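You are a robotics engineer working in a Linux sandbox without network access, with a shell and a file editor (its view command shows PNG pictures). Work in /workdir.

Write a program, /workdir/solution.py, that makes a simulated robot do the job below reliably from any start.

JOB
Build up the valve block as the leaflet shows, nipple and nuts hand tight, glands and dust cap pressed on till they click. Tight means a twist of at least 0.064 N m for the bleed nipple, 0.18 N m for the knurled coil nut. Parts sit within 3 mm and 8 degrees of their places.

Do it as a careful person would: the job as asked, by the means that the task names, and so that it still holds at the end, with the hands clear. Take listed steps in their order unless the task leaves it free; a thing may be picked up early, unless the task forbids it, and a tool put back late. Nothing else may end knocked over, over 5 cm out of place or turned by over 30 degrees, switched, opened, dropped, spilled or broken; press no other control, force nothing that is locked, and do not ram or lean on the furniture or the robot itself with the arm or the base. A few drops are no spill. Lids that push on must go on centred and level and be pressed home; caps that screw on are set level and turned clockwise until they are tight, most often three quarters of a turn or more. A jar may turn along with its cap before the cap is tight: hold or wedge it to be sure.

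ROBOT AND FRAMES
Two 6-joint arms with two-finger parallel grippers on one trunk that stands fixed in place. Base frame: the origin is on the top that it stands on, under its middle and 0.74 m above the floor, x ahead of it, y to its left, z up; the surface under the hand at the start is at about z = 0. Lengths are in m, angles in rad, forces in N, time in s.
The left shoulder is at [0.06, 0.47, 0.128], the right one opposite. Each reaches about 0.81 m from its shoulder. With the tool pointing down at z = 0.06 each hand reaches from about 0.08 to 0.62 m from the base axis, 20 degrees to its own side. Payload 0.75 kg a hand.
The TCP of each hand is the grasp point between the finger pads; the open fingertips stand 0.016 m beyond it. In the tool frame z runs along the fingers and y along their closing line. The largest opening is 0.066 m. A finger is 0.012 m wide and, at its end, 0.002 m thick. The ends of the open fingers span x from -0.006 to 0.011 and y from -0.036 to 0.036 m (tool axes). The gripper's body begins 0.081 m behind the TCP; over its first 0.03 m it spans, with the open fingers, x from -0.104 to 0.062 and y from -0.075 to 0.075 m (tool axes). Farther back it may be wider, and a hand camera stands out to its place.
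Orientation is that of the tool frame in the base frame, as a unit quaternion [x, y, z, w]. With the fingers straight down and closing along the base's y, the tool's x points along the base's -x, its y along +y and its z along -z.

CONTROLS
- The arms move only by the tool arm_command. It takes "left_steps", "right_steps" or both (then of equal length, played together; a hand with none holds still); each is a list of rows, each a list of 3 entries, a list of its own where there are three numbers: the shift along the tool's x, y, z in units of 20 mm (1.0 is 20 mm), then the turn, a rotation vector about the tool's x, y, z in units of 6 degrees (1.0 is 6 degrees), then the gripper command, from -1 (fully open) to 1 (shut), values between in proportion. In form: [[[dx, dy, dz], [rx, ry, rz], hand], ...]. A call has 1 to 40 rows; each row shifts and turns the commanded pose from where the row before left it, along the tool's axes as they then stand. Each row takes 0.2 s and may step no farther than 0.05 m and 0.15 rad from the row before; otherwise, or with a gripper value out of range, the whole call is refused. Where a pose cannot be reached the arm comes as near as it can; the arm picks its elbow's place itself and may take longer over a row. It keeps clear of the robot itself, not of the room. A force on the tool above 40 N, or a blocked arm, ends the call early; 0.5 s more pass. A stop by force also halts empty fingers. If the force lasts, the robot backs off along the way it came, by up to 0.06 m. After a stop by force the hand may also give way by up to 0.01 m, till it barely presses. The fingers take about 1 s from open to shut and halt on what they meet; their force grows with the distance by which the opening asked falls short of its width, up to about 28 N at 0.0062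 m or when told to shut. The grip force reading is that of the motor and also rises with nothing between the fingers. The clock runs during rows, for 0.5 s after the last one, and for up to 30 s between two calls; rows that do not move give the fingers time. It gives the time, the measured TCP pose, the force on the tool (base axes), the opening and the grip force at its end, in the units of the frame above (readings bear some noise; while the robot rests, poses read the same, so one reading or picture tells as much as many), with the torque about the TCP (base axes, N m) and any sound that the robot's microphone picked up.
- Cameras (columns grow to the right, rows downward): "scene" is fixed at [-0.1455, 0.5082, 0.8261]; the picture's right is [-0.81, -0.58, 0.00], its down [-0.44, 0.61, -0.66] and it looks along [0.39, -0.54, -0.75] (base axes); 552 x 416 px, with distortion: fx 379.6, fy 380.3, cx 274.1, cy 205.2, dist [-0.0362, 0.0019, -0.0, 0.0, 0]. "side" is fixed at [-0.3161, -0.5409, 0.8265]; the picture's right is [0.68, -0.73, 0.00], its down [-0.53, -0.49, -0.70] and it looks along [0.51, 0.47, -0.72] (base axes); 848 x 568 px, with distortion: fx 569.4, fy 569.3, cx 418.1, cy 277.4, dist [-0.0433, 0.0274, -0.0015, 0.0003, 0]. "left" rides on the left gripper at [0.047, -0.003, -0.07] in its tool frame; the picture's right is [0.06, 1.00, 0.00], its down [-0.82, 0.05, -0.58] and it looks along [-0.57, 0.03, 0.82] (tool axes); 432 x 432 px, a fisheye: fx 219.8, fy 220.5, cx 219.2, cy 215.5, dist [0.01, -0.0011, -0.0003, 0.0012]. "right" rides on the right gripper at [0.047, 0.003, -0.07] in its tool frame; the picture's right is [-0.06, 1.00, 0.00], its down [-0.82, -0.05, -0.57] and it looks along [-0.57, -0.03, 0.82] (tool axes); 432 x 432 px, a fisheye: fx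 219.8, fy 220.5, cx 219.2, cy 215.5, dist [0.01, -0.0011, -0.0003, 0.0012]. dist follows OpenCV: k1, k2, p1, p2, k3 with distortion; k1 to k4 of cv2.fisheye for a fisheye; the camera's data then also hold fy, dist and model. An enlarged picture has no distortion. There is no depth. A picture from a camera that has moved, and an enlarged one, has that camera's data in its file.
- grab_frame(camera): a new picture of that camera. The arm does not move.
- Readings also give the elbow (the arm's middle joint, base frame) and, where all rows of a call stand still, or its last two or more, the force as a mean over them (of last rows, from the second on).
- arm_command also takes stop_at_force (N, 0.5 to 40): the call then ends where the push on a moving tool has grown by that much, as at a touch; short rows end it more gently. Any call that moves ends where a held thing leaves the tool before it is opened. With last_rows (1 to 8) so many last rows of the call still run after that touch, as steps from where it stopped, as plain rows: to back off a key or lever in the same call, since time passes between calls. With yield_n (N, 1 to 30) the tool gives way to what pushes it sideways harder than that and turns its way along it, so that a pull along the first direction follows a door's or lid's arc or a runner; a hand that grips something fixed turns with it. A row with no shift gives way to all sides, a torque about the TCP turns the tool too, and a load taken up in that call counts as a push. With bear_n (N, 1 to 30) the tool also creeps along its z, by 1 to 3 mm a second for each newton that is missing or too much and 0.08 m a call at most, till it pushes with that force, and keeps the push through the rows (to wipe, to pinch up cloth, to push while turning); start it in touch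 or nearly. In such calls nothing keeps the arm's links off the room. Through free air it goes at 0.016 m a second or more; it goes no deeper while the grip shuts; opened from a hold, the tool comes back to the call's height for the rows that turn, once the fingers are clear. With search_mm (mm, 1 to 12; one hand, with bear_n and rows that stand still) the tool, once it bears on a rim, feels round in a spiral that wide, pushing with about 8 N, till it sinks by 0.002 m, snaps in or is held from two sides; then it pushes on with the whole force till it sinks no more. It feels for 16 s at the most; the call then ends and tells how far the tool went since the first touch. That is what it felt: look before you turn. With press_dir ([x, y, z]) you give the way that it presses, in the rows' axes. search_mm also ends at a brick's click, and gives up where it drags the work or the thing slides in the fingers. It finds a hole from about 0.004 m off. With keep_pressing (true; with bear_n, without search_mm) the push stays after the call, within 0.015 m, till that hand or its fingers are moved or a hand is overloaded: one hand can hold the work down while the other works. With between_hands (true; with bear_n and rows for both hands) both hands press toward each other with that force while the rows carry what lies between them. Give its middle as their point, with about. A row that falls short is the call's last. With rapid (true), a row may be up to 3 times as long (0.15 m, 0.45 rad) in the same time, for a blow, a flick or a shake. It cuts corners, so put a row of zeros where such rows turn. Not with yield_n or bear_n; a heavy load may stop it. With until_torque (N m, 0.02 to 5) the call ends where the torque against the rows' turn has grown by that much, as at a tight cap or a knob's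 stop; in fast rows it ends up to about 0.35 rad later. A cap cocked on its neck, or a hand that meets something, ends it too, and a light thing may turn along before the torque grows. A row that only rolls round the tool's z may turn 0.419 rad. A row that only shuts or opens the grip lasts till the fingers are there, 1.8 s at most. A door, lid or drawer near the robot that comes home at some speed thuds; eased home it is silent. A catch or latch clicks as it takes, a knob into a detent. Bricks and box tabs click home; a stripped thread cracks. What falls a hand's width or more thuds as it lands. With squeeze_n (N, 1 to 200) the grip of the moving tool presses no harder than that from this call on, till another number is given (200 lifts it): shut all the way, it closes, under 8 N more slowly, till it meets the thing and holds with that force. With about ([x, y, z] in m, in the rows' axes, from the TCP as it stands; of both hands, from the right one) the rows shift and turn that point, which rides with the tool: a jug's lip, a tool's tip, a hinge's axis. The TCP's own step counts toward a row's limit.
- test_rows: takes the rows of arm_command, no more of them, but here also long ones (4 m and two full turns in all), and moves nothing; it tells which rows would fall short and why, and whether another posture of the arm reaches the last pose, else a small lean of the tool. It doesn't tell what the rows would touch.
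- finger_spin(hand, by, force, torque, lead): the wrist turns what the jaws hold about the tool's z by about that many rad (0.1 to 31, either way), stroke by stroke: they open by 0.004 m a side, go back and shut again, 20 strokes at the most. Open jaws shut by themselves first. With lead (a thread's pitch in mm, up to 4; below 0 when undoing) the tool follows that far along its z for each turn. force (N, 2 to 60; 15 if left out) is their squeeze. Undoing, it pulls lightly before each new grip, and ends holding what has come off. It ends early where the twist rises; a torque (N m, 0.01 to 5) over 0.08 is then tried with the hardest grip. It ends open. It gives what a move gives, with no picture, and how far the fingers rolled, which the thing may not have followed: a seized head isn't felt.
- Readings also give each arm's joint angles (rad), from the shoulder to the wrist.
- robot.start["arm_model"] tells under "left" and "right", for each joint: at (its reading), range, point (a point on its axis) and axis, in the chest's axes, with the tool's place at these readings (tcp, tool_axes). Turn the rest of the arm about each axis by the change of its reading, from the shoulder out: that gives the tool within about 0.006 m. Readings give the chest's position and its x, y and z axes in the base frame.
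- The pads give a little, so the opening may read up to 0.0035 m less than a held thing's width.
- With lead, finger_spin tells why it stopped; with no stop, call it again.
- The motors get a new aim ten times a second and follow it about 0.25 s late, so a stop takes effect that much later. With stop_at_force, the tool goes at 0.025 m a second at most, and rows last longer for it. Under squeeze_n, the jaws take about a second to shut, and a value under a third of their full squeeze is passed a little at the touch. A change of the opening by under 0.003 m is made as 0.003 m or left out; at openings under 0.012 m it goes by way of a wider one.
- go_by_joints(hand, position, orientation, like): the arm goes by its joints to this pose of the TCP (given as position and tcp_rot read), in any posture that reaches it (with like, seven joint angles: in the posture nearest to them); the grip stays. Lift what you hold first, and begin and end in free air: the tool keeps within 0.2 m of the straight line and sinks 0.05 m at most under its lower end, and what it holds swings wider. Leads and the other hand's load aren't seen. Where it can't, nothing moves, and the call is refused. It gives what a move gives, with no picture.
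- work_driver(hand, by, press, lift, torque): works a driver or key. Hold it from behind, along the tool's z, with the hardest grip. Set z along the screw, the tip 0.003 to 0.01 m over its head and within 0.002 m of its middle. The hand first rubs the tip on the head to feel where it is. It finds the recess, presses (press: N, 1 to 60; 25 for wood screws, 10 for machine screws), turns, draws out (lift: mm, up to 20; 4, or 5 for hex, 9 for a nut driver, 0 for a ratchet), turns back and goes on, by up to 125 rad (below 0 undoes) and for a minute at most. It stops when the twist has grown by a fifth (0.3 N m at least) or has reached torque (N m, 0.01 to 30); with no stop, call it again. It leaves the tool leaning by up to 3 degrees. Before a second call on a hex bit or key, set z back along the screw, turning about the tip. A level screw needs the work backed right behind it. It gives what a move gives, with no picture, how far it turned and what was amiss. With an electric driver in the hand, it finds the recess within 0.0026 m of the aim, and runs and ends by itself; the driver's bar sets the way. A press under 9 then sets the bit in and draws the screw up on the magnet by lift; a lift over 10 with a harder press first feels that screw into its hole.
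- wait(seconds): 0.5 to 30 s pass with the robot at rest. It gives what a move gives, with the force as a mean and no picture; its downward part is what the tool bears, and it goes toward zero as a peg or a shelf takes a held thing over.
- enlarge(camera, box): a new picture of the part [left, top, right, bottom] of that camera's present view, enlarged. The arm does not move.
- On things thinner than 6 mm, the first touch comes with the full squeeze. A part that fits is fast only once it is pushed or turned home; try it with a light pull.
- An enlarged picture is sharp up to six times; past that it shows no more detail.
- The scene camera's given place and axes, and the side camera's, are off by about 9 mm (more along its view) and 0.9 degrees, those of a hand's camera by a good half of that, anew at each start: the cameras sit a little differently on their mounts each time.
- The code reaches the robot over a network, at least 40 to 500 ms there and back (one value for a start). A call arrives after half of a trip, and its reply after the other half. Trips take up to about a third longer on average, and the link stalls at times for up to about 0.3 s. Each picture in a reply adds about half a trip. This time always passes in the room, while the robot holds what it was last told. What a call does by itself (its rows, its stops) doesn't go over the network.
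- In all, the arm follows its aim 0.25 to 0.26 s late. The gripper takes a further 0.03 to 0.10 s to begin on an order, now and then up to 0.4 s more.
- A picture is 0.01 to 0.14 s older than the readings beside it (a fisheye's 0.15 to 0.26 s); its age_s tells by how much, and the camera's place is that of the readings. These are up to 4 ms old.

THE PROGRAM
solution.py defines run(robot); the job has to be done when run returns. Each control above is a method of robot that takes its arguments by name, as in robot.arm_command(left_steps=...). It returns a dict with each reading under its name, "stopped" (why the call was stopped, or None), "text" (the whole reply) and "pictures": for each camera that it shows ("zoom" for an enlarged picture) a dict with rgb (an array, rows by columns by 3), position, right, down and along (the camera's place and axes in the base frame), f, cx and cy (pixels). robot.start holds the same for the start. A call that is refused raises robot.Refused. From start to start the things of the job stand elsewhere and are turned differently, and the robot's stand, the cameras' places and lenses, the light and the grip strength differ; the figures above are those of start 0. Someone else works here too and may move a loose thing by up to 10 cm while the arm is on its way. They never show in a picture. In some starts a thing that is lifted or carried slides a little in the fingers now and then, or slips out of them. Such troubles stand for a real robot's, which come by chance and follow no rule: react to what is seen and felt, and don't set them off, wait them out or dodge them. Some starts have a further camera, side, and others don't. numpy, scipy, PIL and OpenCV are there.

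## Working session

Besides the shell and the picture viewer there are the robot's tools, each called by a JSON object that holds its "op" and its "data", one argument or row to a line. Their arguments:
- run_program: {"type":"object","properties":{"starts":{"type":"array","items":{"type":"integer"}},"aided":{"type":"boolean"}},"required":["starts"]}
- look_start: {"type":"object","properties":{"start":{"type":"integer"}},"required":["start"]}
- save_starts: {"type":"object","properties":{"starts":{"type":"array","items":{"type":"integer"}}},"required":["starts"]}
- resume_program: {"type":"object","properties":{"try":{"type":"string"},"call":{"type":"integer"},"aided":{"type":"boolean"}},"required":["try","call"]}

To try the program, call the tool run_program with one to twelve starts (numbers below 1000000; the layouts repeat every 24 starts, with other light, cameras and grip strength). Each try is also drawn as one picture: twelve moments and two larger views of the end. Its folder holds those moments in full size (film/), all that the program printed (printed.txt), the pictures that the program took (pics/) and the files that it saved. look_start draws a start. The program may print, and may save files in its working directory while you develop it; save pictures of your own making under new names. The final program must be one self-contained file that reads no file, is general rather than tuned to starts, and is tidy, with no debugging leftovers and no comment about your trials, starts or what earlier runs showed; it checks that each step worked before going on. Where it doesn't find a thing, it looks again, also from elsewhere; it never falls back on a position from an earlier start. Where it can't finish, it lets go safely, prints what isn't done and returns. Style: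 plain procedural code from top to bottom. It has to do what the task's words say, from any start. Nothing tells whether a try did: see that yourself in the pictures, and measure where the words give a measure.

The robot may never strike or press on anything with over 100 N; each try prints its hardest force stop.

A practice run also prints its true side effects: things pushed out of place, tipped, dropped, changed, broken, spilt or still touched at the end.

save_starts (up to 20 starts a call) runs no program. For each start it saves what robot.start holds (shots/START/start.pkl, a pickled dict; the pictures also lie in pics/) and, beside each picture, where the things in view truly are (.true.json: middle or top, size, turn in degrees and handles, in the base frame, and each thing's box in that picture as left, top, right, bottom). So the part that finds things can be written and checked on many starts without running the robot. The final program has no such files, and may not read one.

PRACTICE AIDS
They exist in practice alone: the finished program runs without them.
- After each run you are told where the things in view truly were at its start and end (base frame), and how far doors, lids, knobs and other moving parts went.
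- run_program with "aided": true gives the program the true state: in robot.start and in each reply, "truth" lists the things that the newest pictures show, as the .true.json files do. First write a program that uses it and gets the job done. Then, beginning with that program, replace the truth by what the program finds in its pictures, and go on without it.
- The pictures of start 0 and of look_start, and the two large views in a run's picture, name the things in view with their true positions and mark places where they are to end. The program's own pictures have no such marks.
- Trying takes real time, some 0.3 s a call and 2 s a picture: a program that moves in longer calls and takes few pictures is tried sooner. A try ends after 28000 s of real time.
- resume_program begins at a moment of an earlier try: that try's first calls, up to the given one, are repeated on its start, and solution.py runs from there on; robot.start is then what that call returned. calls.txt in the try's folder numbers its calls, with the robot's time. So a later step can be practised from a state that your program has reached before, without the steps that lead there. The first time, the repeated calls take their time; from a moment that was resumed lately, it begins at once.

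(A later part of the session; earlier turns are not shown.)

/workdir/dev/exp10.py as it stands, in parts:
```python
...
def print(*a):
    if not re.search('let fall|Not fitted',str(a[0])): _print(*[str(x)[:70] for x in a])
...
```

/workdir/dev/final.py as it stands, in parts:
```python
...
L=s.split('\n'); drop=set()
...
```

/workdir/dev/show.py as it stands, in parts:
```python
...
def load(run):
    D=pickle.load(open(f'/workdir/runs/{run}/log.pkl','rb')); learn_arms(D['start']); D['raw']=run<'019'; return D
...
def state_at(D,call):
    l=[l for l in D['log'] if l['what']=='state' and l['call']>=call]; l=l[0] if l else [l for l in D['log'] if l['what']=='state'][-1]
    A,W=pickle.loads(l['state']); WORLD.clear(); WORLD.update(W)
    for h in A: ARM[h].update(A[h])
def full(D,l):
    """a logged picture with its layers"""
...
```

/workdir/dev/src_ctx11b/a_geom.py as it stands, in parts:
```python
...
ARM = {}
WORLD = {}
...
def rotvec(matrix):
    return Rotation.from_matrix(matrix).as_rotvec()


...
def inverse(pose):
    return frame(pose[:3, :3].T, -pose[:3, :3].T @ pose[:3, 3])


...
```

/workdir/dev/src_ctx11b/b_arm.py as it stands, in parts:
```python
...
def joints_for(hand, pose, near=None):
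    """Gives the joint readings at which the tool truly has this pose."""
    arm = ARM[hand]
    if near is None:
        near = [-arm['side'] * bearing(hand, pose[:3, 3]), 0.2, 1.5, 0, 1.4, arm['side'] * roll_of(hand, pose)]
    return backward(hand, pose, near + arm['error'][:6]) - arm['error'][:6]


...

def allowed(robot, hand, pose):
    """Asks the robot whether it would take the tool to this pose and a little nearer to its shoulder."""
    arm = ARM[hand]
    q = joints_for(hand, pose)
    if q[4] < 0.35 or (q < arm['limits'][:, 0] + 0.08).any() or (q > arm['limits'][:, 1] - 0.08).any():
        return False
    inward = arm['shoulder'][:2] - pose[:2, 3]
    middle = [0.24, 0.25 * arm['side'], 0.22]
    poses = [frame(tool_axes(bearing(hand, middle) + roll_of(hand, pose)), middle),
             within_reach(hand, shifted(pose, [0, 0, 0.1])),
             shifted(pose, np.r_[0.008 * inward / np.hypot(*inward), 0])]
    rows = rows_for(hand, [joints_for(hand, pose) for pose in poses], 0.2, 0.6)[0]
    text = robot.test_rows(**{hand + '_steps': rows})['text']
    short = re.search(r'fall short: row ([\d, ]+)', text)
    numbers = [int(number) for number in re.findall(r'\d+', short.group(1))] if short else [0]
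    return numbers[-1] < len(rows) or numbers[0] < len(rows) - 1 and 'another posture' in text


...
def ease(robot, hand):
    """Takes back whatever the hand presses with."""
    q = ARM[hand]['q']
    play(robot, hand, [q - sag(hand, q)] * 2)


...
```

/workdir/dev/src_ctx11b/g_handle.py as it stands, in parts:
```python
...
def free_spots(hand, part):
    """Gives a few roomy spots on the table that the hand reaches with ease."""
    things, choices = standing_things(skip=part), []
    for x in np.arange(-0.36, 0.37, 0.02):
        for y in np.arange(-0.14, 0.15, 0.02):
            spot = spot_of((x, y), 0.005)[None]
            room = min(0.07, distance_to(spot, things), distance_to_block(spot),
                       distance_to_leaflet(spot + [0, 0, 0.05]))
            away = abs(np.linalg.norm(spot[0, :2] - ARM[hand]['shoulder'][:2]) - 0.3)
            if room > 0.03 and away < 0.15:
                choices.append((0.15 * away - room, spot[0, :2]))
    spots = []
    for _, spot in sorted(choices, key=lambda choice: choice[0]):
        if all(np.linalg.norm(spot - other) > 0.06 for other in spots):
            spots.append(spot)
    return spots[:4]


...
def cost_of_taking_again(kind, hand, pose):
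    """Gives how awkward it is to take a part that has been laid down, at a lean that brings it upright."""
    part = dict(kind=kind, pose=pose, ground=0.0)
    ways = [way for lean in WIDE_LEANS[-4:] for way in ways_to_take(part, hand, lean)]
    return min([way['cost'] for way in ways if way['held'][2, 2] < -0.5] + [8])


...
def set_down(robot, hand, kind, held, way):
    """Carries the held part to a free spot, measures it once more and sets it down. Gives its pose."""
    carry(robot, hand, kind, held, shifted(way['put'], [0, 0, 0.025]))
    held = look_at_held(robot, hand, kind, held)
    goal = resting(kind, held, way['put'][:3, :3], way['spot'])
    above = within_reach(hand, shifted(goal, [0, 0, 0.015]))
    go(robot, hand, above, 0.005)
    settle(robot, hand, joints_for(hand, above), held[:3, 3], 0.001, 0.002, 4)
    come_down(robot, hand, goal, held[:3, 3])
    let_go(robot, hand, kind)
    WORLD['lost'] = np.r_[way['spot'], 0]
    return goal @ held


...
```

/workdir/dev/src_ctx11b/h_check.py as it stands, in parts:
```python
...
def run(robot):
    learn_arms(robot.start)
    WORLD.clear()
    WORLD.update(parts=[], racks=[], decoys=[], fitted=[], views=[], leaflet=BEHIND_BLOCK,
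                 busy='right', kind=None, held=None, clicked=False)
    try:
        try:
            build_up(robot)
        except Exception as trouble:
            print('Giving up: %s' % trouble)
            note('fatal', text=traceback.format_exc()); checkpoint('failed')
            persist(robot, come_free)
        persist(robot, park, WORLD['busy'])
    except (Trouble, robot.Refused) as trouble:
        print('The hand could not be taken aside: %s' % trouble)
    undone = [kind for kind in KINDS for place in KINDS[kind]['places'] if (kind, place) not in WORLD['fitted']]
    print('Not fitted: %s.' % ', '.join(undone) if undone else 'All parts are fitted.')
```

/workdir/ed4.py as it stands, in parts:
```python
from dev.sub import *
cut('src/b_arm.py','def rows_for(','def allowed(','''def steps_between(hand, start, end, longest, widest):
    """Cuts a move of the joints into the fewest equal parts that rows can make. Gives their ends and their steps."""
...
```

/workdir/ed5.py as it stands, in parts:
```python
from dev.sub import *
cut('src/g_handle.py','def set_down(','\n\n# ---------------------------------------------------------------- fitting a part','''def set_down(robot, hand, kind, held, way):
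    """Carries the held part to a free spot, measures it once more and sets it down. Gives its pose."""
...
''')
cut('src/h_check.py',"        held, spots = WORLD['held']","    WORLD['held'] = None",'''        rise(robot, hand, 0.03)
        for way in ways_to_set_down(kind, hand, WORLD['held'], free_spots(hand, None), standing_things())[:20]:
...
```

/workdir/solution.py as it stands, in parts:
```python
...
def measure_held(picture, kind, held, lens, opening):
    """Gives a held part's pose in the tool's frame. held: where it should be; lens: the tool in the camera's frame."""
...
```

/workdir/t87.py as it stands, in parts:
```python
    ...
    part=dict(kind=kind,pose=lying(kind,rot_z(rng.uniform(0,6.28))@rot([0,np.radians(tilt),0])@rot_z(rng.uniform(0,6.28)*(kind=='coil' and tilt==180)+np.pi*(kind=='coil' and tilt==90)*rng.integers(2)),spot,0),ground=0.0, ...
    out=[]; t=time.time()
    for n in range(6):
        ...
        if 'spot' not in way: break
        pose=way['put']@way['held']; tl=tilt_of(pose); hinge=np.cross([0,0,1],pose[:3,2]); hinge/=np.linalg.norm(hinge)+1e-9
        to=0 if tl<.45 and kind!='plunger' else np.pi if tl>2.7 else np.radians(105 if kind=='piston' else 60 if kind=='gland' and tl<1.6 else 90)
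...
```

View /workdir/v/a.png

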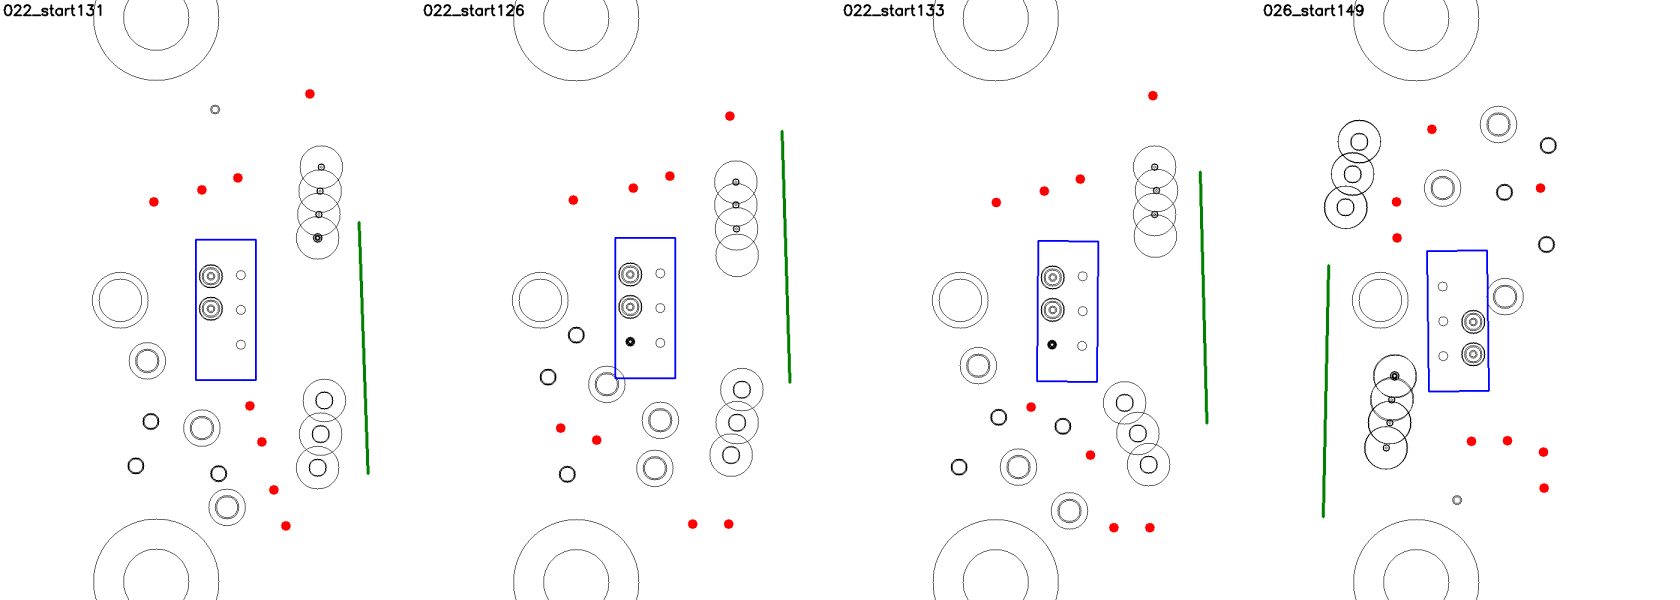

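View /workdir/start0/pics/000_side.png

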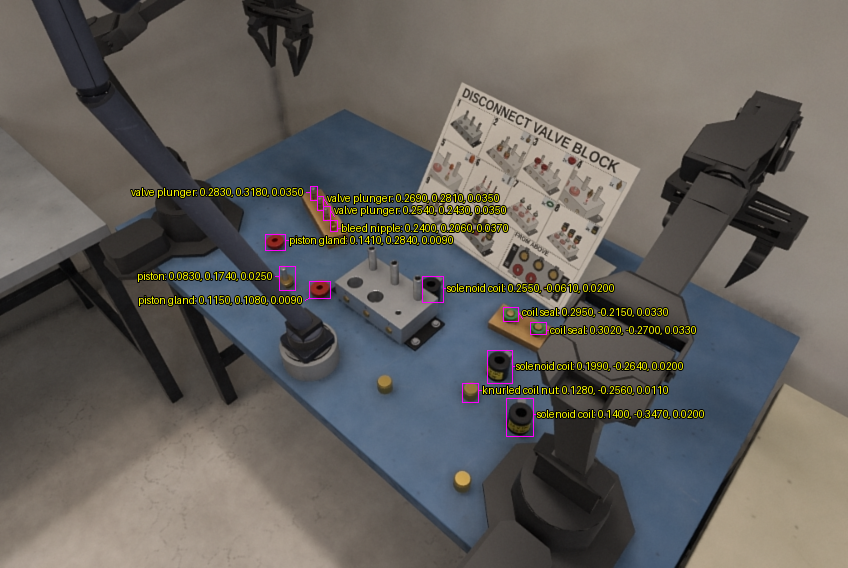

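```bash
cd /workdir && python3 - <<'EOF'
from dev.sub import *
sub('src/b_arm.py','''def allowed(robot, hand, pose):
    """Asks the robot whether it would take the tool to this pose and a little nearer to its shoulder."""
    arm = ARM[hand]
    q = joints_for(hand, pose)
    if q[4] < 0.35 or (q < arm['limits'][:, 0] + 0.08).any() or (q > arm['limits'][:, 1] - 0.08).any():
        return False
''','''def joints_allow(hand, pose):
    q, (low, high) = joints_for(hand, pose), ARM[hand]['limits'].T
    return q[4] > 0.35 and (q > low + 0.08).all() and (q < high - 0.08).all()


def allowed(robot, hand, pose):
    """Asks the robot whether it would take the tool to this pose and a little nearer to its shoulder."""
    arm = ARM[hand]
    if not joints_allow(hand, pose):
        return False
''')
sub('src/g_handle.py',
"""    return min([way['cost'] for way in ways if way['held'][2, 2] < -0.5] + [8])""",
"""    return min([way['cost'] for way in ways if way['held'][2, 2] < -0.5 and joints_allow(hand, way['take'])] + [8])""",
'''    """Gives a few roomy spots on the table that the hand reaches with ease."""''',
'''    """Gives a few roomy spots on the table that the hand reaches with ease and that have not been used yet."""''',
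"""        if all(np.linalg.norm(spot - other) > 0.06 for other in spots):
""","""        if all(np.linalg.norm(spot - other) > 0.06 for other in spots + WORLD['used'][-3:]):
""",
"""    WORLD['lost'] = np.r_[way['spot'], 0]
""","""    WORLD['lost'] = np.r_[way['spot'], 0]
    WORLD['used'].append(way['spot'])
""")
sub('src/g_handle.py',"that the hand reaches with ease and that have not been used yet.","that the hand reaches with ease, other than those used last.")
sub('src/h_check.py',"decoys=[], fitted=[]","decoys=[], used=[], fitted=[]")
sub('t87.py',"    out=[]; t=time.time()","    out=[]; t=time.time(); WORLD['used']=[]","        pose=way['put']@way['held'];","        WORLD['used'].append(way['spot']); pose=way['put']@way['held'];")
EOF
(timeout 500 python3 t87.py 1 60 plunger nipple plunger > /tmp/a1.txt 2>&1 &) ; timeout 500 python3 t87.py 2 60 plunger cap seal nut coil piston gland > /tmp/a2.txt 2>&1; sleep 15; cat /tmp/a1.txt /tmp/a2.txt | wc -l; cat /tmp/a1.txt /tmp/a2.txt | cut -c1-100 | sort -k2,2 | grep -E 'LOOP|REACH|m[0-9]+ .m[0-9]+ .m[0-9]+|F[0-9][0-9]|Error'
```

```text
118
130 gland 1 180 [ 91. -28.] lm25 lm15 lm6 lF1 8s
121 plunger 0 90 [293.   0.] rF12 2s
121 plunger 1 90 [209. 149.] rF11 2s
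121 plunger 1 90 [251.  74.] rF12 2s
126 plunger 0 90 [263. 122.] lF19 2s
126 plunger 1 90 [268.  36.] rF13 2s
131 plunger 0 90 [265.  92.] lF19 2s
132 plunger 1 90 [  83. -152.] rF12 2s
```

```bash
cd /workdir && cat > t90.py <<'EOF'
import sys; sys.path.insert(0,'dev')
from show import *
for run in ('026_start147','026_start149','026_start150','026_start154'):
    D=load(run); L=D['log']
    for i,l in enumerate(L):
        if l['what']=='emul':
            h=[m for m in L[i:i+40] if m['what']=='held']
            if h: h=h[0]; ch=inverse(l['true'])@h['now']; print(run[-3:],l['call'],l['kind'],'dz %.1f'%(l['dz']*1000),'err',ch[:3,3]*1000,np.degrees(rotvec(ch[:3,:3])),'%.2f'%h['share'])
EOF
python3 t90.py; python3 dev/rec.py 026_start154 nut | cut -c1-160 | grep -v -e cand -e truth -e FOUND | head -50
```

```text
147 81 piston dz 5.8 err [ 0.5  0.  -0.2] [-0.   0.1  0. ] 0.78
147 139 gland dz 2.3 err [ 0.2 -0.3 -0.1] [-0.4  0.6 -0. ] 0.55
147 203 nipple dz 2.7 err [0.3 0.7 2.4] [ 1.6 -0.1 -0.5] 0.57
147 328 cap dz 2.8 err [-0.1 -0.3  0.1] [0.2 0.5 0.1] 0.53
147 423 plunger dz 5.5 err [0.4 0.3 1.1] [-0.3 -0.4 -0.1] 0.59
147 623 coil dz 9.0 err [-0.3 -0.4 -0.5] [ 0.2  0.2 -0.5] 0.64
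147 725 nut dz 6.9 err [0.4 0.6 2. ] [-0.1 -0.1 -0. ] 0.74
149 81 piston dz 7.7 err [ 0.3  0.1 -0.2] [-0.   0.1  0. ] 0.86
149 208 gland dz 3.0 err [ 0.8  0.6 -0.6] [-0.3  0.4 -0. ] 0.66
149 274 nipple dz 3.0 err [0.3 0.2 2.8] [ 0.4 -0.5  0.5] 0.64
149 554 cap dz 2.5 err [0.5 1.1 0.4] [-0.3 -0.1 -0. ] 0.68
149 651 plunger dz 5.7 err [-0.2  0.1  3.4] [0.7 0.3 0. ] 0.65
150 80 piston dz 7.3 err [ 0.3  0.2 -1.9] [-0.  -0.3  0. ] 0.84
150 218 gland dz 2.3 err [-0.3 -1.3 -0.2] [-0.4 -0.   0. ] 0.62
150 292 nipple dz 4.0 err [0.2 0.  0.2] [-1.1 -0.2 -0.1] 0.61
154 80 piston dz 7.8 err [ 0.4 -0.4  0.2] [ 0.2 -0.3  0. ] 0.85
154 144 gland dz 2.9 err [ 0.  -0.4  0.4] [-0.1  0.1  0. ] 0.66
154 277 nipple dz 3.5 err [0.6 0.1 3.1] [-0.6  0.1  0.3] 0.67
154 418 cap dz 1.8 err [ 0.3 -0.4  1.4] [ 0.4 -0.   0.3] 0.70
154 468 plunger dz 4.3 err [0.7 0.5 1.8] [ 0.3 -0.5  0. ] 0.73
154 669 coil dz 9.4 err [-0.1  0.1  1.1] [ 0.1 -0.2 -0.2] 0.59
154 839 nut dz 6.2 err [0.1 0.2 1.9] [ 0.5 -0.3 -0. ] 0.74
830 plan nut right fit cost 0.4 lean 0.00 take [ 117. -285.   20.]
833 look nut [ 116. -288.    0.] [ 117. -286.    1.] 0.98
835 plan nut right fit cost 0.4 lean 0.00 take [ 118. -283.   20.]
837 there [-0.4 -0.3] 0.01
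839 grip 24.5
842 held 0.74 [ 0.1  0.2 -4.4] [ 0.5 -0.3 -0. ]
861 held 0.80 [ 0.4  0.3 -8.2] [ 0.4 -1.1 -0.3]
872 TROUBLE nut stopped in row 6 (right hand): the held thing left the tool; the commanded pose is now the measured one
872 TROUBLE nut stopped in row 6 (right hand): the held thing left the tool; the commanded pose is now the measured one
880 seen nut share 0.89 colour 1.00 match 1.34 z 100.7 yaw -0
945 seen nut share 0.82 colour 1.00 match 1.25 z 94.7 yaw -0
945 --- nut
950 plan nut right fit cost 0.5 lean 0.00 take [  -8. -215.   20.]
953 look nut [  -7. -218.    0.] [  -6. -218.    1.] 1.00
955 plan nut right fit cost 0.5 lean 0.00 take [  -7. -215.   20.]
959 there [-0.3  0.3] 0.00
961 grip 24.2
964 held 0.75 [-0.2  0.7  0.9] [-0.  -0.1 -0. ]
981 seen nut share 0.90 colour 1.00 match 1.30 z 100.6 yaw 0
1050 seen nut share 0.88 colour 1.00 match 1.21 z 95.6 yaw -0
1050 --- nut
1055 plan nut right fit cost 1.3 lean 0.00 take [ 50. -80.  20.]
1058 look nut [ 50. -83.   0.] [ 51. -82.   1.] 0.94
1060 plan nut right fit cost 1.3 lean 0.00 take [ 51. -79.  20.]
1062 there [-0.3 -1.3] 0.04
1064 grip 24.8
1067 held 0.75 [0.  0.4 0.8] [0.  0.1 0. ]
1067 TROUBLE nut forced
1072 held 0.73 [ 0.   0.1 -0.1] [0. 0. 0.]
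1082 seen nut share 0.14 colour 0.00 match 0.10 z 104.5 yaw 0
1085 seen nut share 0.14 colour 0.05 match 0.13 z 90.3 yaw 0
1118 rest nut [ 218. -216.   11.] tilt 0 c 0.75 e 0.86 T [([215, -216, 11], 0)]
1120 plan nut right fit cost 0.5 lean 0.00 take [ 219. -214.   20.]
1123 look nut [ 218. -216.    0.] [ 217. -216.    1.] 0.99
1125 plan nut right fit cost 0.5 lean 0.00 take [ 219. -214.   20.]
1128 there [-0.1  1.6] 0.04
1130 grip 24.8
1133 held 0.76 [0.8 1.1 1.3] [-0.  -0.1 -0. ]
1148 seen nut share 0.89 colour 1.00 match 1.31 z 100.6 yaw 0
1215 seen nut share 0.88 colour 1.00 match 1.28 z 95.7 yaw -0
1215 --- nut
```

```bash
cd /workdir && cat > t91.py <<'EOF'
import sys; sys.path.insert(0,'dev')
from show import *
import show as S
for run in ('026_start147','026_start149','026_start154','025_start171','025_start195'):
    D=load(run); L=D['log']
    for i,l in enumerate(L):
        if l['what']=='held' and l['kind'] in('cap','seal') and 'mount' in l:
            state_at(D,l['call']); p=full(D,l)
            op=[c for c in L[:i] if c['what']=='call' and l['hand']+'_opening' in c['out']][-1]['out'][l['hand']+'_opening']
            now=measure_held(p,l['kind'],l['before'],inverse(l['mount']),op); ch=inverse(l['now'])@now
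            print(run[-3:],l['call'],l['kind'],'%.1f'%(op*1000),ch[:3,3]*1000,np.degrees(rotvec(ch[:3,:3])))
EOF
python3 t91.py; python3 dev/final.py && wc -l solution.py
```

```text
147 331 cap 10.9 [-0.2 -0.1  0.4] [-0.6 -0.2 -0.2]
147 336 cap 13.6 [ 0.  -0.1 -0.1] [-0.1  0.1 -0. ]
147 397 cap 9.5 [ 0.1  0.  -0.1] [0. 0. 0.]
147 523 seal 26.5 [0. 0. 0.] [0. 0. 0.]
147 556 seal 26.5 [0. 0. 0.] [0. 0. 0.]
147 589 seal 26.5 [0. 0. 0.] [0. 0. 0.]
149 557 cap 10.7 [ 0.  0. -0.] [0.1 0.3 0. ]
149 562 cap 13.2 [-0.   0.1 -0.1] [ 0.  -0.2  0.1]
149 623 cap 10.3 [ 0.4  0.2 -1.2] [-0.5  0.8 -0. ]
149 746 seal 26.5 [0. 0. 0.] [0. 0. 0.]
149 782 seal 26.5 [0. 0. 0.] [0. 0. 0.]
149 815 seal 26.2 [0. 0. 0.] [0. 0. 0.]
149 820 seal 26.2 [0. 0. 0.] [0. 0. 0.]
154 421 cap 10.4 [ 0.1 -0.1  0.1] [-0.3 -0.3 -0.1]
154 436 cap 13.4 [-0.  -0.1  0.1] [0.1 0.2 0.1]
154 566 seal 26.2 [0. 0. 0.] [0. 0. 0.]
154 605 seal 26.9 [0. 0. 0.] [0. 0. 0.]
154 642 seal 26.2 [0. 0. 0.] [0. 0. 0.]
171 392 cap 9.7 [-1.1  0.5  1.9] [-0.1 -0.2  0.1]
171 521 seal 26.6 [-0.  0.  0.] [-0.   0.   0.1]
171 556 seal 26.6 [0. 0. 0.] [-0.   0.1  0. ]
171 589 seal 26.6 [0. 0. 0.] [ 0.2 -0.1  0. ]
195 345 cap 10.2 [-0.  -0.2  0.2] [ 0.  -0.1  0.1]
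195 473 seal 26.9 [-0.  0.  0.] [ 0.  -0.1  0.2]
195 505 seal 26.9 [0.1 0.1 0.3] [ 0.5  0.3 -0. ]
195 538 seal 26.9 [ 0.1 -0.3 -0.4] [-1.4 -0.2  0. ]
2197 lines
2197 solution.py
```

```bash
cd /workdir && cat src/c_vision.py src/e_block.py
```

```text
# ---------------------------------------------------------------- pictures

TABLE_COLOUR = np.array([88, 110, 135])


def colour_gains(picture):
    """Gives the factors that take out a camera's cast, from the table's blue in a picture."""
    pixels = cv2.GaussianBlur(picture['rgb'], (0, 0), 1.5)[10:150, 80:350].reshape(-1, 3) + 1.0
    pixels = pixels[pixels[:, 1] > 45]
    blueness = pixels[:, 2] / pixels[:, 0]
    gains = TABLE_COLOUR / np.median(pixels[blueness > np.percentile(blueness, 70)], axis=0)
    return np.float32(gains / gains[1] ** 0.3)


def camera_pose(picture):
    return frame(squared_up([picture['right'], picture['down'], picture['along']]), picture['position'])


def project(picture, points):
    """Gives the pixels of points that are given in the camera's frame."""
    middle = [picture['cx'], picture['cy']]
    if picture.get('model') == 'fisheye':
        off = np.hypot(points[:, 0], points[:, 1]) + 1e-12
        angle = np.arctan2(off, points[:, 2])
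        bent = angle * np.polyval([*picture['dist'][3::-1], 1], angle ** 2)
        return points[:, :2] * (bent / off)[:, None] * [picture['f'], picture['fy']] + middle
    return picture['f'] * points[:, :2] / np.maximum(points[:, 2:], 1e-4) + middle


def inside(picture, pixels, border=3):
    size = np.array(picture['rgb'].shape[1::-1])
    return ((pixels > border) & (pixels < size - 1 - border)).all(axis=-1)


def unhidden(picture, pixels):
    """Tells which pixels lie in the picture and beside the fingers."""
    seen = inside(picture, pixels)
    u, v = np.round(pixels[seen]).astype(int).T
    seen[seen] = picture['fingers'][v, u] == 0
    return seen


def finger_outline(gap):
    """Gives the corners of the finger on the tool's +y side, for jaws that are gap apart."""
    corners = [(9, 0, 16), (-2, 0, 16), (9, 2.5, 16), (-2, 2.5, 16), (14, 2, -10), (14, 14.5, -10),
               (-15, 3, -20), (-15, 18, -20), (18, 5, -45), (18, 28, -45), (-20, 5, -45), (-20, 28, -45)]
    return np.array(corners) * MM + [0, gap / 2, 0]


def photograph(robot, hand, box):
    """Takes an enlarged picture and adds the camera's true pose and a mask of the fingers to it."""
    arm = ARM[hand]
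    picture = dict(robot.enlarge(camera=hand, box=[int(round(b)) for b in box])['pictures']['zoom'])
    arm['q'] = backward(hand, camera_pose(picture) @ inverse(arm['mount']), arm['q'])
    glare = picture['rgb'].min(axis=2, keepdims=True) > 245
    picture['rgb'] = np.where(glare, 255, np.clip(picture['rgb'] * arm['gains'], 0, 255)).astype(np.uint8)
    picture['q'] = arm['q']
    picture['pose'] = true_tool(hand) @ true_mount(hand)
    picture['soft'] = cv2.GaussianBlur(np.sqrt(picture['rgb'].astype(np.float32)) * 16, (0, 0), 0.9)
    picture['fingers'] = np.zeros(picture['rgb'].shape[:2], np.uint8)
    for side in (1, -1):
        corners = finger_outline(arm['reply'][hand + '_opening']) * [1, side, 1]
        pixels = np.clip(project(picture, apply(inverse(true_mount(hand)), corners)), -9000, 9000)
        cv2.fillConvexPoly(picture['fingers'], cv2.convexHull(pixels.astype(np.int32)), 1)
    return picture


def photograph_around(robot, hand, points, margin):
    """Takes an enlarged picture that holds these points with a margin round them."""
    local = apply(inverse(true_tool(hand) @ true_mount(hand)), points)
    pixels = project(ARM[hand]['lens'], local)
    low, high = pixels.min(axis=0), pixels.max(axis=0)
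    half = (high - low).max() / 2 + margin * ARM[hand]['lens']['f'] / np.linalg.norm(local, axis=1).mean()
    half = np.clip(half, 40, 150)
    middle = np.clip((low + high) / 2, half, np.array(ARM[hand]['lens']['rgb'].shape[1::-1]) - half)
    return photograph(robot, hand, np.r_[middle - half, middle + half])


# An edge model is a function of the eye's place. It gives points on the edges that can be
# seen from there, with the edges' directions, in the thing's own frame.

def circle(x, y, z, radius, count=40):
    angle = np.arange(count) * 2 * np.pi / count
    return (np.c_[x + radius * np.cos(angle), y + radius * np.sin(angle), np.full(count, z)],
            np.c_[-np.sin(angle), np.cos(angle), np.zeros(count)])


UNIT_CIRCLE = circle(0, 0, 0, 1)[0]
CONNECTOR = np.array([(x, y, z) for x in (-7, 7) for y in (18, 28.8) for z in (20, 36)]) * MM


def segment(start, end, count=8):
    start, end = np.array(start, float), np.array(end, float)
    shares = (np.arange(count) + 0.5) / count
    return start + shares[:, None] * (end - start), np.tile((end - start) / np.linalg.norm(end - start), (count, 1))


def flanks(x, y, low, high, radius, eye, count=8):
    way = eye[:2] - [x, y]
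    facing, spread = np.arctan2(way[1], way[0]), np.arccos(min(radius / np.linalg.norm(way), 1))
    return [segment([x + radius * np.cos(a), y + radius * np.sin(a), low],
                    [x + radius * np.cos(a), y + radius * np.sin(a), high], count)
            for a in (facing + spread, facing - spread)]


def hidden(points, eye, posts):
    """Tells which points lie behind upright tubes (x, y, low, high, radius, bore)."""
    behind = np.zeros(len(points), bool)
    way = eye - points
    for x, y, low, high, radius, bore in posts:
        enter, leave = np.sort(np.clip((np.array([[low], [high]]) - points[:, 2]) / (way[:, 2] + 1e-12), 0, 1), axis=0)
        off = points[:, :2] - [x, y]
        nearest = np.clip(-(off * way[:, :2]).sum(1) / ((way[:, :2] ** 2).sum(1) + 1e-12), enter, leave)
        least, first, last = [np.linalg.norm(off + at[:, None] * way[:, :2], axis=1) for at in (nearest, enter, leave)]
        behind |= (leave > enter + 1e-4) & (least < radius) & (np.maximum(first, last) > bore)
    return behind


def visible(edges, eye, posts):
    points, directions = np.vstack([e[0] for e in edges]), np.vstack([e[1] for e in edges])
    seen = ~hidden(points, eye, posts)
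    return points[seen], directions[seen]


def posts_of(kind, foot=(0, 0, 0), grown=-0.00015):
    outline = np.array(KINDS[kind]['outline']) * MM
    bores, heights = np.array(KINDS[kind].get('hole', [(0, 0)])).T * MM
    return [(foot[0], foot[1], foot[2] + a[1], foot[2] + b[1], min(a[0], b[0]) + grown,
             np.interp([a[1], b[1]], heights, bores).max() - grown)
            for a, b in zip(outline, outline[1:]) if b[1] > a[1]]


def key_edges(kind, eye):
    """Gives the edges that show how a part is turned: the nipple's hexagon, the coil's connector and label."""
    if kind == 'coil':
        label = [rot_z(side * LABEL) @ np.array([(0, 0), (-19.1, -19.1), (9, 31)]) * MM for side in (-1, 1)]
        middle = CONNECTOR.mean(axis=0)
        box = [(a, b) for i, a in enumerate(CONNECTOR) for b in CONNECTOR[:i] if (a != b).sum() == 1
               and max(a[1], b[1]) > middle[1] and ((eye - a) * (a - middle) > 0)[a == b].any()]
        return [segment(a, b) for a, b in [*box, *[ends.T for ends in label]]]
    edges = []
    if kind == 'nipple':
        for facing in np.arange(6) * np.pi / 3:
            turn = rot_z(facing) * MM
            edges.append(segment(turn @ [7, -4, 20], turn @ [7, 4, 20], 6))
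            edges.append(segment(turn @ [6.1, -3.5, 21], turn @ [6.1, 3.5, 21], 4))
            if (turn.T @ eye)[0] > 0.01 * MM:
                edges.append(segment(turn @ [7, -4, 9], turn @ [7, 4, 9], 6))
                edges += [segment(turn @ [7, y, 9], turn @ [7, y, 20], 4) for y in (-4.04, 4.04)]
    return edges


def part_model(kind, sunk=-1.0, keyed=True):
    """Gives the edge model of a part that is hidden up to sunk over its foot."""
    outline = [c for c in KINDS[kind]['outline'] if kind != 'nipple' or not 6 < c[0] < 8]
    outline, rings = np.array(outline) * MM, np.array(KINDS[kind].get('hole', []) + KINDS[kind].get('rings', [])) * MM

    def model(eye):
        edges = [circle(0, 0, z, radius, 24 + int(radius / 0.0008)) for radius, z in [*outline, *rings]]
        for a, b in zip(outline, outline[1:]):
            if a[0] == b[0] and b[1] - a[1] > 0.003:
                edges += flanks(0, 0, a[1], b[1], a[0], eye, 3 + int((b[1] - a[1]) / 0.003))
        points, directions = visible(edges + (key_edges(kind, eye) if keyed else []), eye, posts_of(kind))
        return points[points[:, 2] > sunk], directions[points[:, 2] > sunk]
    return model


def block_model(eye):
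    """Gives the edges of the block that the parts fitted so far leave in sight."""
    x, y = BLOCK_HALF
    corners = [(-x, -y, BLOCK_TOP), (x, -y, BLOCK_TOP), (x, y, BLOCK_TOP), (-x, y, BLOCK_TOP)]
    edges = [segment(corners[i - 1], corners[i], 40 if i % 2 else 24) for i in range(4)]
    edges += [circle(*bore, BLOCK_TOP, 0.0155) for bore in BORES] + [circle(*PORTS[0], BLOCK_TOP, 0.0056, 20)]
    posts = []
    for tube in TUBES:
        edges += [circle(*tube, TUBE_TOP - 0.0002, 0.0055, 24)]
        edges += flanks(*tube, BLOCK_TOP + 0.005, TUBE_TOP - 0.003, 0.008, eye)
        posts.append((*tube, BLOCK_TOP, TUBE_TOP - 0.0007, 0.0077, 0))
    for kind, place in WORLD['fitted']:
        posts += posts_of(kind, (*place, KINDS[kind]['seat'] * MM), 0.001)
    return visible(edges, eye, posts)


def edge_normals(picture, pose, points, directions):
    pixels = project(picture, apply(pose, points))
    along = project(picture, apply(pose, points + 1e-4 * directions)) - pixels
    along /= np.linalg.norm(along, axis=1)[:, None] + 1e-12
    return pixels, np.c_[-along[:, 1], along[:, 0]]


def find_edges(picture, pixels, normals, reach):
    """Looks for an edge within reach across each pixel. Gives where it is and whether there is one."""
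    steps = np.arange(-reach - 1, reach + 1.01, 0.5)
    along = np.c_[-normals[:, 1], normals[:, 0]]
    profile = 0
    for aside in (-1.5, 0, 1.5):
        grid = ((pixels + aside * along)[:, None] + steps[None, :, None] * normals[:, None]).astype(np.float32)
        profile = profile + cv2.remap(picture['soft'], grid[..., 0], grid[..., 1], cv2.INTER_LINEAR,
                                      borderMode=cv2.BORDER_REPLICATE) / 3
    steps, slope = steps[1:-1], np.sqrt(((profile[:, 2:] - profile[:, :-2]) ** 2).mean(2))
    peaks = np.zeros_like(slope)
    peaks[:, 1:-1] = slope[:, 1:-1] * ((slope[:, 1:-1] >= slope[:, :-2]) & (slope[:, 1:-1] > slope[:, 2:]))
    liking = np.minimum(peaks, 25) ** 0.7 * np.exp(-0.5 * (steps / (0.6 * reach)) ** 2)
    best, rows = np.clip(liking.argmax(1), 1, len(steps) - 2), np.arange(len(pixels))
    a, b, c = slope[rows, best - 1], slope[rows, best], slope[rows, best + 1]
    offset = steps[best] + 0.25 * np.clip((a - c) / np.minimum(a - 2 * b + c, -1e-6), -1, 1)
    return pixels + offset[:, None] * normals, peaks[rows, best] > 2.5


def edge_maps(soft, full=8.0, spread=3):
    """Gives, for twelve directions across an edge, how clearly such an edge lies near each pixel."""
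    across_x, across_y = cv2.Sobel(soft, cv2.CV_32F, 1, 0) / 8, cv2.Sobel(soft, cv2.CV_32F, 0, 1) / 8
    maps = []
    for angle in np.arange(12) * np.pi / 12:
        cos, sin = np.float32(np.cos(angle)), np.float32(np.sin(angle))
        across = np.linalg.norm(across_x * cos + across_y * sin, axis=2)
        along = np.linalg.norm(across_y * cos - across_x * sin, axis=2)
        clear = cv2.dilate(np.clip((across - 2 * along) / full, 0, 1), np.ones((spread, spread)))
        maps.append(cv2.GaussianBlur(clear, (0, 0), 1.2))
    return maps


def edges_of(picture):
    if 'edges' not in picture:
        picture['edges'] = edge_maps(picture['soft'])
    return picture['edges']


def direction_bins(normals):
    return np.round(np.arctan2(normals[:, 1], normals[:, 0]) / np.pi * 12).astype(int) % 12


def shift_matches(picture, pose, model, reach):
    """Slides the model's edges over the picture. Gives how well they match at each shift in pixels."""
    pixels, normals = edge_normals(picture, pose, *model(inverse(pose)[:3, 3]))
    seen = unhidden(picture, pixels)
    maps = [np.pad(m, reach) for m in edges_of(picture)]
    match = np.zeros((2 * reach + 1, 2 * reach + 1), np.float32)
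    for (u, v), k in zip(np.round(pixels[seen]).astype(int), direction_bins(normals[seen])):
        match += maps[k][v:v + 2 * reach + 1, u:u + 2 * reach + 1]
    return match / max(seen.sum(), 1)


def best_shift(picture, pose, model, reach):
    match = shift_matches(picture, pose, model, reach)
    return np.array(np.unravel_index(match.argmax(), match.shape)[::-1]) - reach


def slid(picture, pose, model, reach, ways):
    """Moves a pose (in the camera's frame) along two of its own directions to the best match."""
    for _ in range(2):
        middle = model(inverse(pose)[:3, 3])[0].mean(axis=0)
        pixels = project(picture, apply(pose, np.vstack([middle, middle + np.array(ways) * MM])))
        amounts = np.linalg.solve((pixels[1:] - pixels[0]).T, best_shift(picture, pose, model, reach))
        pose = pose @ upright(amounts @ np.array(ways) * MM)
        reach = min(reach, 12)
    return pose


def fit(picture, pose, model, doubt, reaches=(6, 4, 3, 2, 2), expected=None):
    """Fits a pose (in the camera's frame) to the edges. Gives it and the share of edges that agree.

    doubt tells how far the pose may lie from the expected one, along and about its own axes.
    """
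    expected = pose if expected is None else expected
    prior = np.diag(1 / np.array(doubt) ** 2)
    share = 0.0
    for reach in reaches:
        points, directions = model(inverse(pose)[:3, 3])
        pixels, normals = edge_normals(picture, pose, points, directions)
        seen = unhidden(picture, pixels)
        if seen.sum() < 15:
            return pose, 0.0
        found, there = find_edges(picture, pixels[seen], normals[seen], reach)
        points, normals, found = points[seen][there], normals[seen][there], found[there]
        for narrowing in (1, 1.5, 2, 2.5):
            misses = [((project(picture, apply(nudged(pose, change), points)) - found) * normals).sum(1)
                      for change in np.vstack([np.zeros(6), np.eye(6) * 1e-5])]
            jacobian = (np.array(misses[1:]) - misses[0]).T / 1e-5
            weights = 1 / (1 + (misses[0] / max(0.5, reach * 0.4 / narrowing)) ** 2) ** 2
            away = inverse(expected) @ pose
            pull = jacobian.T @ (weights * misses[0]) + prior @ np.r_[away[:3, 3], rotvec(away[:3, :3])]
            pose = nudged(pose, -np.linalg.solve(jacobian.T @ (jacobian * weights[:, None]) + prior, pull))
        share = (np.abs(misses[0]) < 1.0).sum() / seen.sum()
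    return pose, share


def silhouette(picture, kind, pose):
    """Gives the pixels that a part covers at this pose in the camera's frame."""
    def filled(pieces):
        mask = np.zeros_like(picture['fingers'])
        for points in pieces:
            pixels = np.clip(project(picture, apply(pose, points)) * 16, -99999, 99999).astype(np.int32)
            cv2.fillConvexPoly(mask, cv2.convexHull(pixels), 1, shift=4)
        return mask

    def rims(name):
        return [UNIT_CIRCLE * radius * MM + [0, 0, height * MM] for radius, height in KINDS[kind].get(name, [(0, 0)])]

    slices = [np.vstack(pair) for pair in zip(rims('outline'), rims('outline')[1:])]
    body = filled(slices + [CONNECTOR] * (kind == 'coil'))
    return body > filled(rims('hole')[:1]) & filled(rims('hole')[-1:])


def least(cost, count, step):
    """Gives the count values near zero at which cost is least."""
    values = np.zeros(count)
    for size in (step, -step / 3):
        simplex = values + np.vstack([np.zeros(count), np.eye(count) * size])
        options = dict(initial_simplex=simplex, xatol=0.03, fatol=1)
        values = minimize(cost, values, method='Nelder-Mead', options=options).x
    return values


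def top_view(picture, layer, height, corner, size, step):
    """Redraws a layer of the picture as seen from straight above, true for things at this height."""
    x, y = np.meshgrid(corner[0] + np.arange(size[0]) * step, corner[1] + np.arange(size[1]) * step)
    local = apply(inverse(picture['pose']), np.c_[x.ravel(), y.ravel(), np.full(x.size, height)])
    grid = project(picture, local).astype(np.float32).reshape(*x.shape, 2)
    return cv2.remap(layer, grid[..., 0], grid[..., 1], cv2.INTER_LINEAR)


# ---------------------------------------------------------------- the block and the calibration

FREE = (0.1, 0.1, 0.1, 1, 1, 1)
LEVEL = [(1, 0, 0), (0, 1, 0)]


def block_corners():
    return apply(WORLD['block'], [(x * BLOCK_HALF[0], y * BLOCK_HALF[1], BLOCK_TOP) for x in (-1, 1) for y in (-1, 1)])


def search_block(picture):
    """Looks for the block anywhere in the picture. Gives its pose in the camera's frame and the agreement."""
    step, corner, size, rim = 0.002, (-0.05, -0.25), 250, 60
    view = top_view(picture, picture['soft'], BLOCK_TOP, corner, (size, size), step)
    maps = [np.pad(m, rim) for m in edge_maps(view, 12.0, 4)]
    points, directions = block_model(np.array([0, 0, 1.0]))
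    flat = points[:, 2] < BLOCK_TOP + MM
    guesses = []
    for yaw in np.radians(np.arange(0, 360, 4)):
        cells = np.round((points[flat] @ rot_z(yaw).T)[:, :2] / step).astype(int) + rim
        bins = direction_bins(directions[flat] @ rot_z(yaw + np.pi / 2).T)
        match = sum(maps[k][v:v + size, u:u + size] for (u, v), k in zip(cells, bins))
        v, u = np.unravel_index(match.argmax(), match.shape)
        guesses.append((match.max(), upright([corner[0] + u * step, corner[1] + v * step, 0], yaw)))
    guesses.sort(key=lambda guess: -guess[0])
    fits = [fit(picture, inverse(picture['pose']) @ pose, block_model, FREE, (12, 10, 8, 6, 4, 3, 2, 2))
            for _, pose in guesses[:8]]
    return max(fits, key=lambda result: result[1])


def calibrate():
    """Finds the block's pose, the joints' offsets and the cameras' seats that explain all views of the block."""
    doubt = np.r_[1, 1, 10, ([0.03, 0.01, 0.01, 0.06, 0.03, 0.04] + [0.006] * 3 + [0.008] * 3) * 2]
    middle = upright([0, 0, 0.06])

    def misfit(values):
        WORLD['block'] = upright([values[0], values[1], 0], values[2])
        ARM['left']['error'], ARM['right']['error'] = values[3:15], values[15:]
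        gaps = [pose_gap(true_tool(hand, q) @ true_mount(hand) @ seen @ middle, WORLD['block'] @ middle)
                for hand, q, seen in WORLD['views']]
        gaps = np.array(gaps) / ([0.0003] * 3 + [0.0025] * 3)
        return np.r_[values / doubt, gaps.ravel()]

    values = np.r_[WORLD['block'][:2, 3], yaw_of(WORLD['block']), ARM['left']['error'], ARM['right']['error']]
    for _ in range(3):
        now = misfit(values)
        jacobian = np.array([misfit(values + change) - now for change in np.eye(27) * 1e-6]).T / 1e-6
        values = values - np.linalg.lstsq(jacobian, now, rcond=None)[0]
    return np.abs(misfit(values)[27:]).reshape(-1, 6).max(axis=1)


def view_block(robot, hand, anywhere):
    """Photographs the block and calibrates anew. Tells whether the block was seen."""
    if anywhere:
        picture = photograph(robot, hand, [65, 0, 365, 300])
        seen, share = search_block(picture)
    else:
        picture = photograph_around(robot, hand, block_corners(), 0.015)
        seen = slid(picture, inverse(picture['pose']) @ WORLD['block'], block_model, 50, LEVEL)
        seen, share = fit(picture, seen, block_model, FREE, (10, 8, 6, 4, 3, 2, 2))
    if share < 0.65:
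        return False
    if not WORLD['views']:
        WORLD['block'] = picture['pose'] @ seen
    WORLD['views'].append((hand, picture['q'], seen))
    misfits = calibrate()
    if misfits.max() > 6 and len(misfits) > 2:
        del WORLD['views'][misfits.argmax()]
        calibrate()
    return True


def calibrate_hand(robot, hand):
    make_way(robot, hand)
    side = ARM[hand]['side']
    for x, y in ((0.2, 0.05), (0.25, 0.08), (0.17, 0.1), (0.3, 0.1), (0.22, 0.15)):
        travel(robot, hand, frame(tool_axes(0), [x, y * side, 0.23]))
        if view_block(robot, hand, True):
            break
    else:
        raise Trouble('the valve block was not found')
    middle = apply(WORLD['block'], [0, 0, 0.06])
    heading = bearing(hand, middle)
    things, points = standing_things(), hand_points(FULLY_OPEN)
    for roll, inward, sideways in ((2.4, 0.15, 0), (1.6, 0.55, 0), (0.8, 0.25, 0.4), (0, 0.05, 0), (-0.5, 0.5, 0),
                                   (-1.2, 0.2, -0.3), (-2.3, 0.2, 0.1), (-1.5, 0.45, 0.3), (0.3, 0.3, -0.3)):
        lean = rot(rot_z(heading) @ [sideways * -side, -inward, 0])
        for outward in np.arange(0, 0.08, 0.01):
            axes = lean @ tool_axes(heading + roll * side)
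            pose = within_reach(hand, frame(axes, middle + axes @ [-0.02, 0, -0.115] + [outward, 0, outward / 3]))
            if clearance(apply(pose, points), things) > 0.025:
                travel(robot, hand, pose)
                view_block(robot, hand, False)
                break
    if sum(view[0] == hand for view in WORLD['views']) < 5:
        raise Trouble('the %s camera could not be calibrated on the block' % hand)
```

```bash
cd /workdir && cp solution.py dev/final_b.py && cp -r src dev/src_ctx11c && grep -n -E "note\(|checkpoint|LOG|pickle|open\(|truth|traceback" solution.py; md5sum solution.py
```

```text
99fa664b195463aafac237002d40532e  solution.py
```

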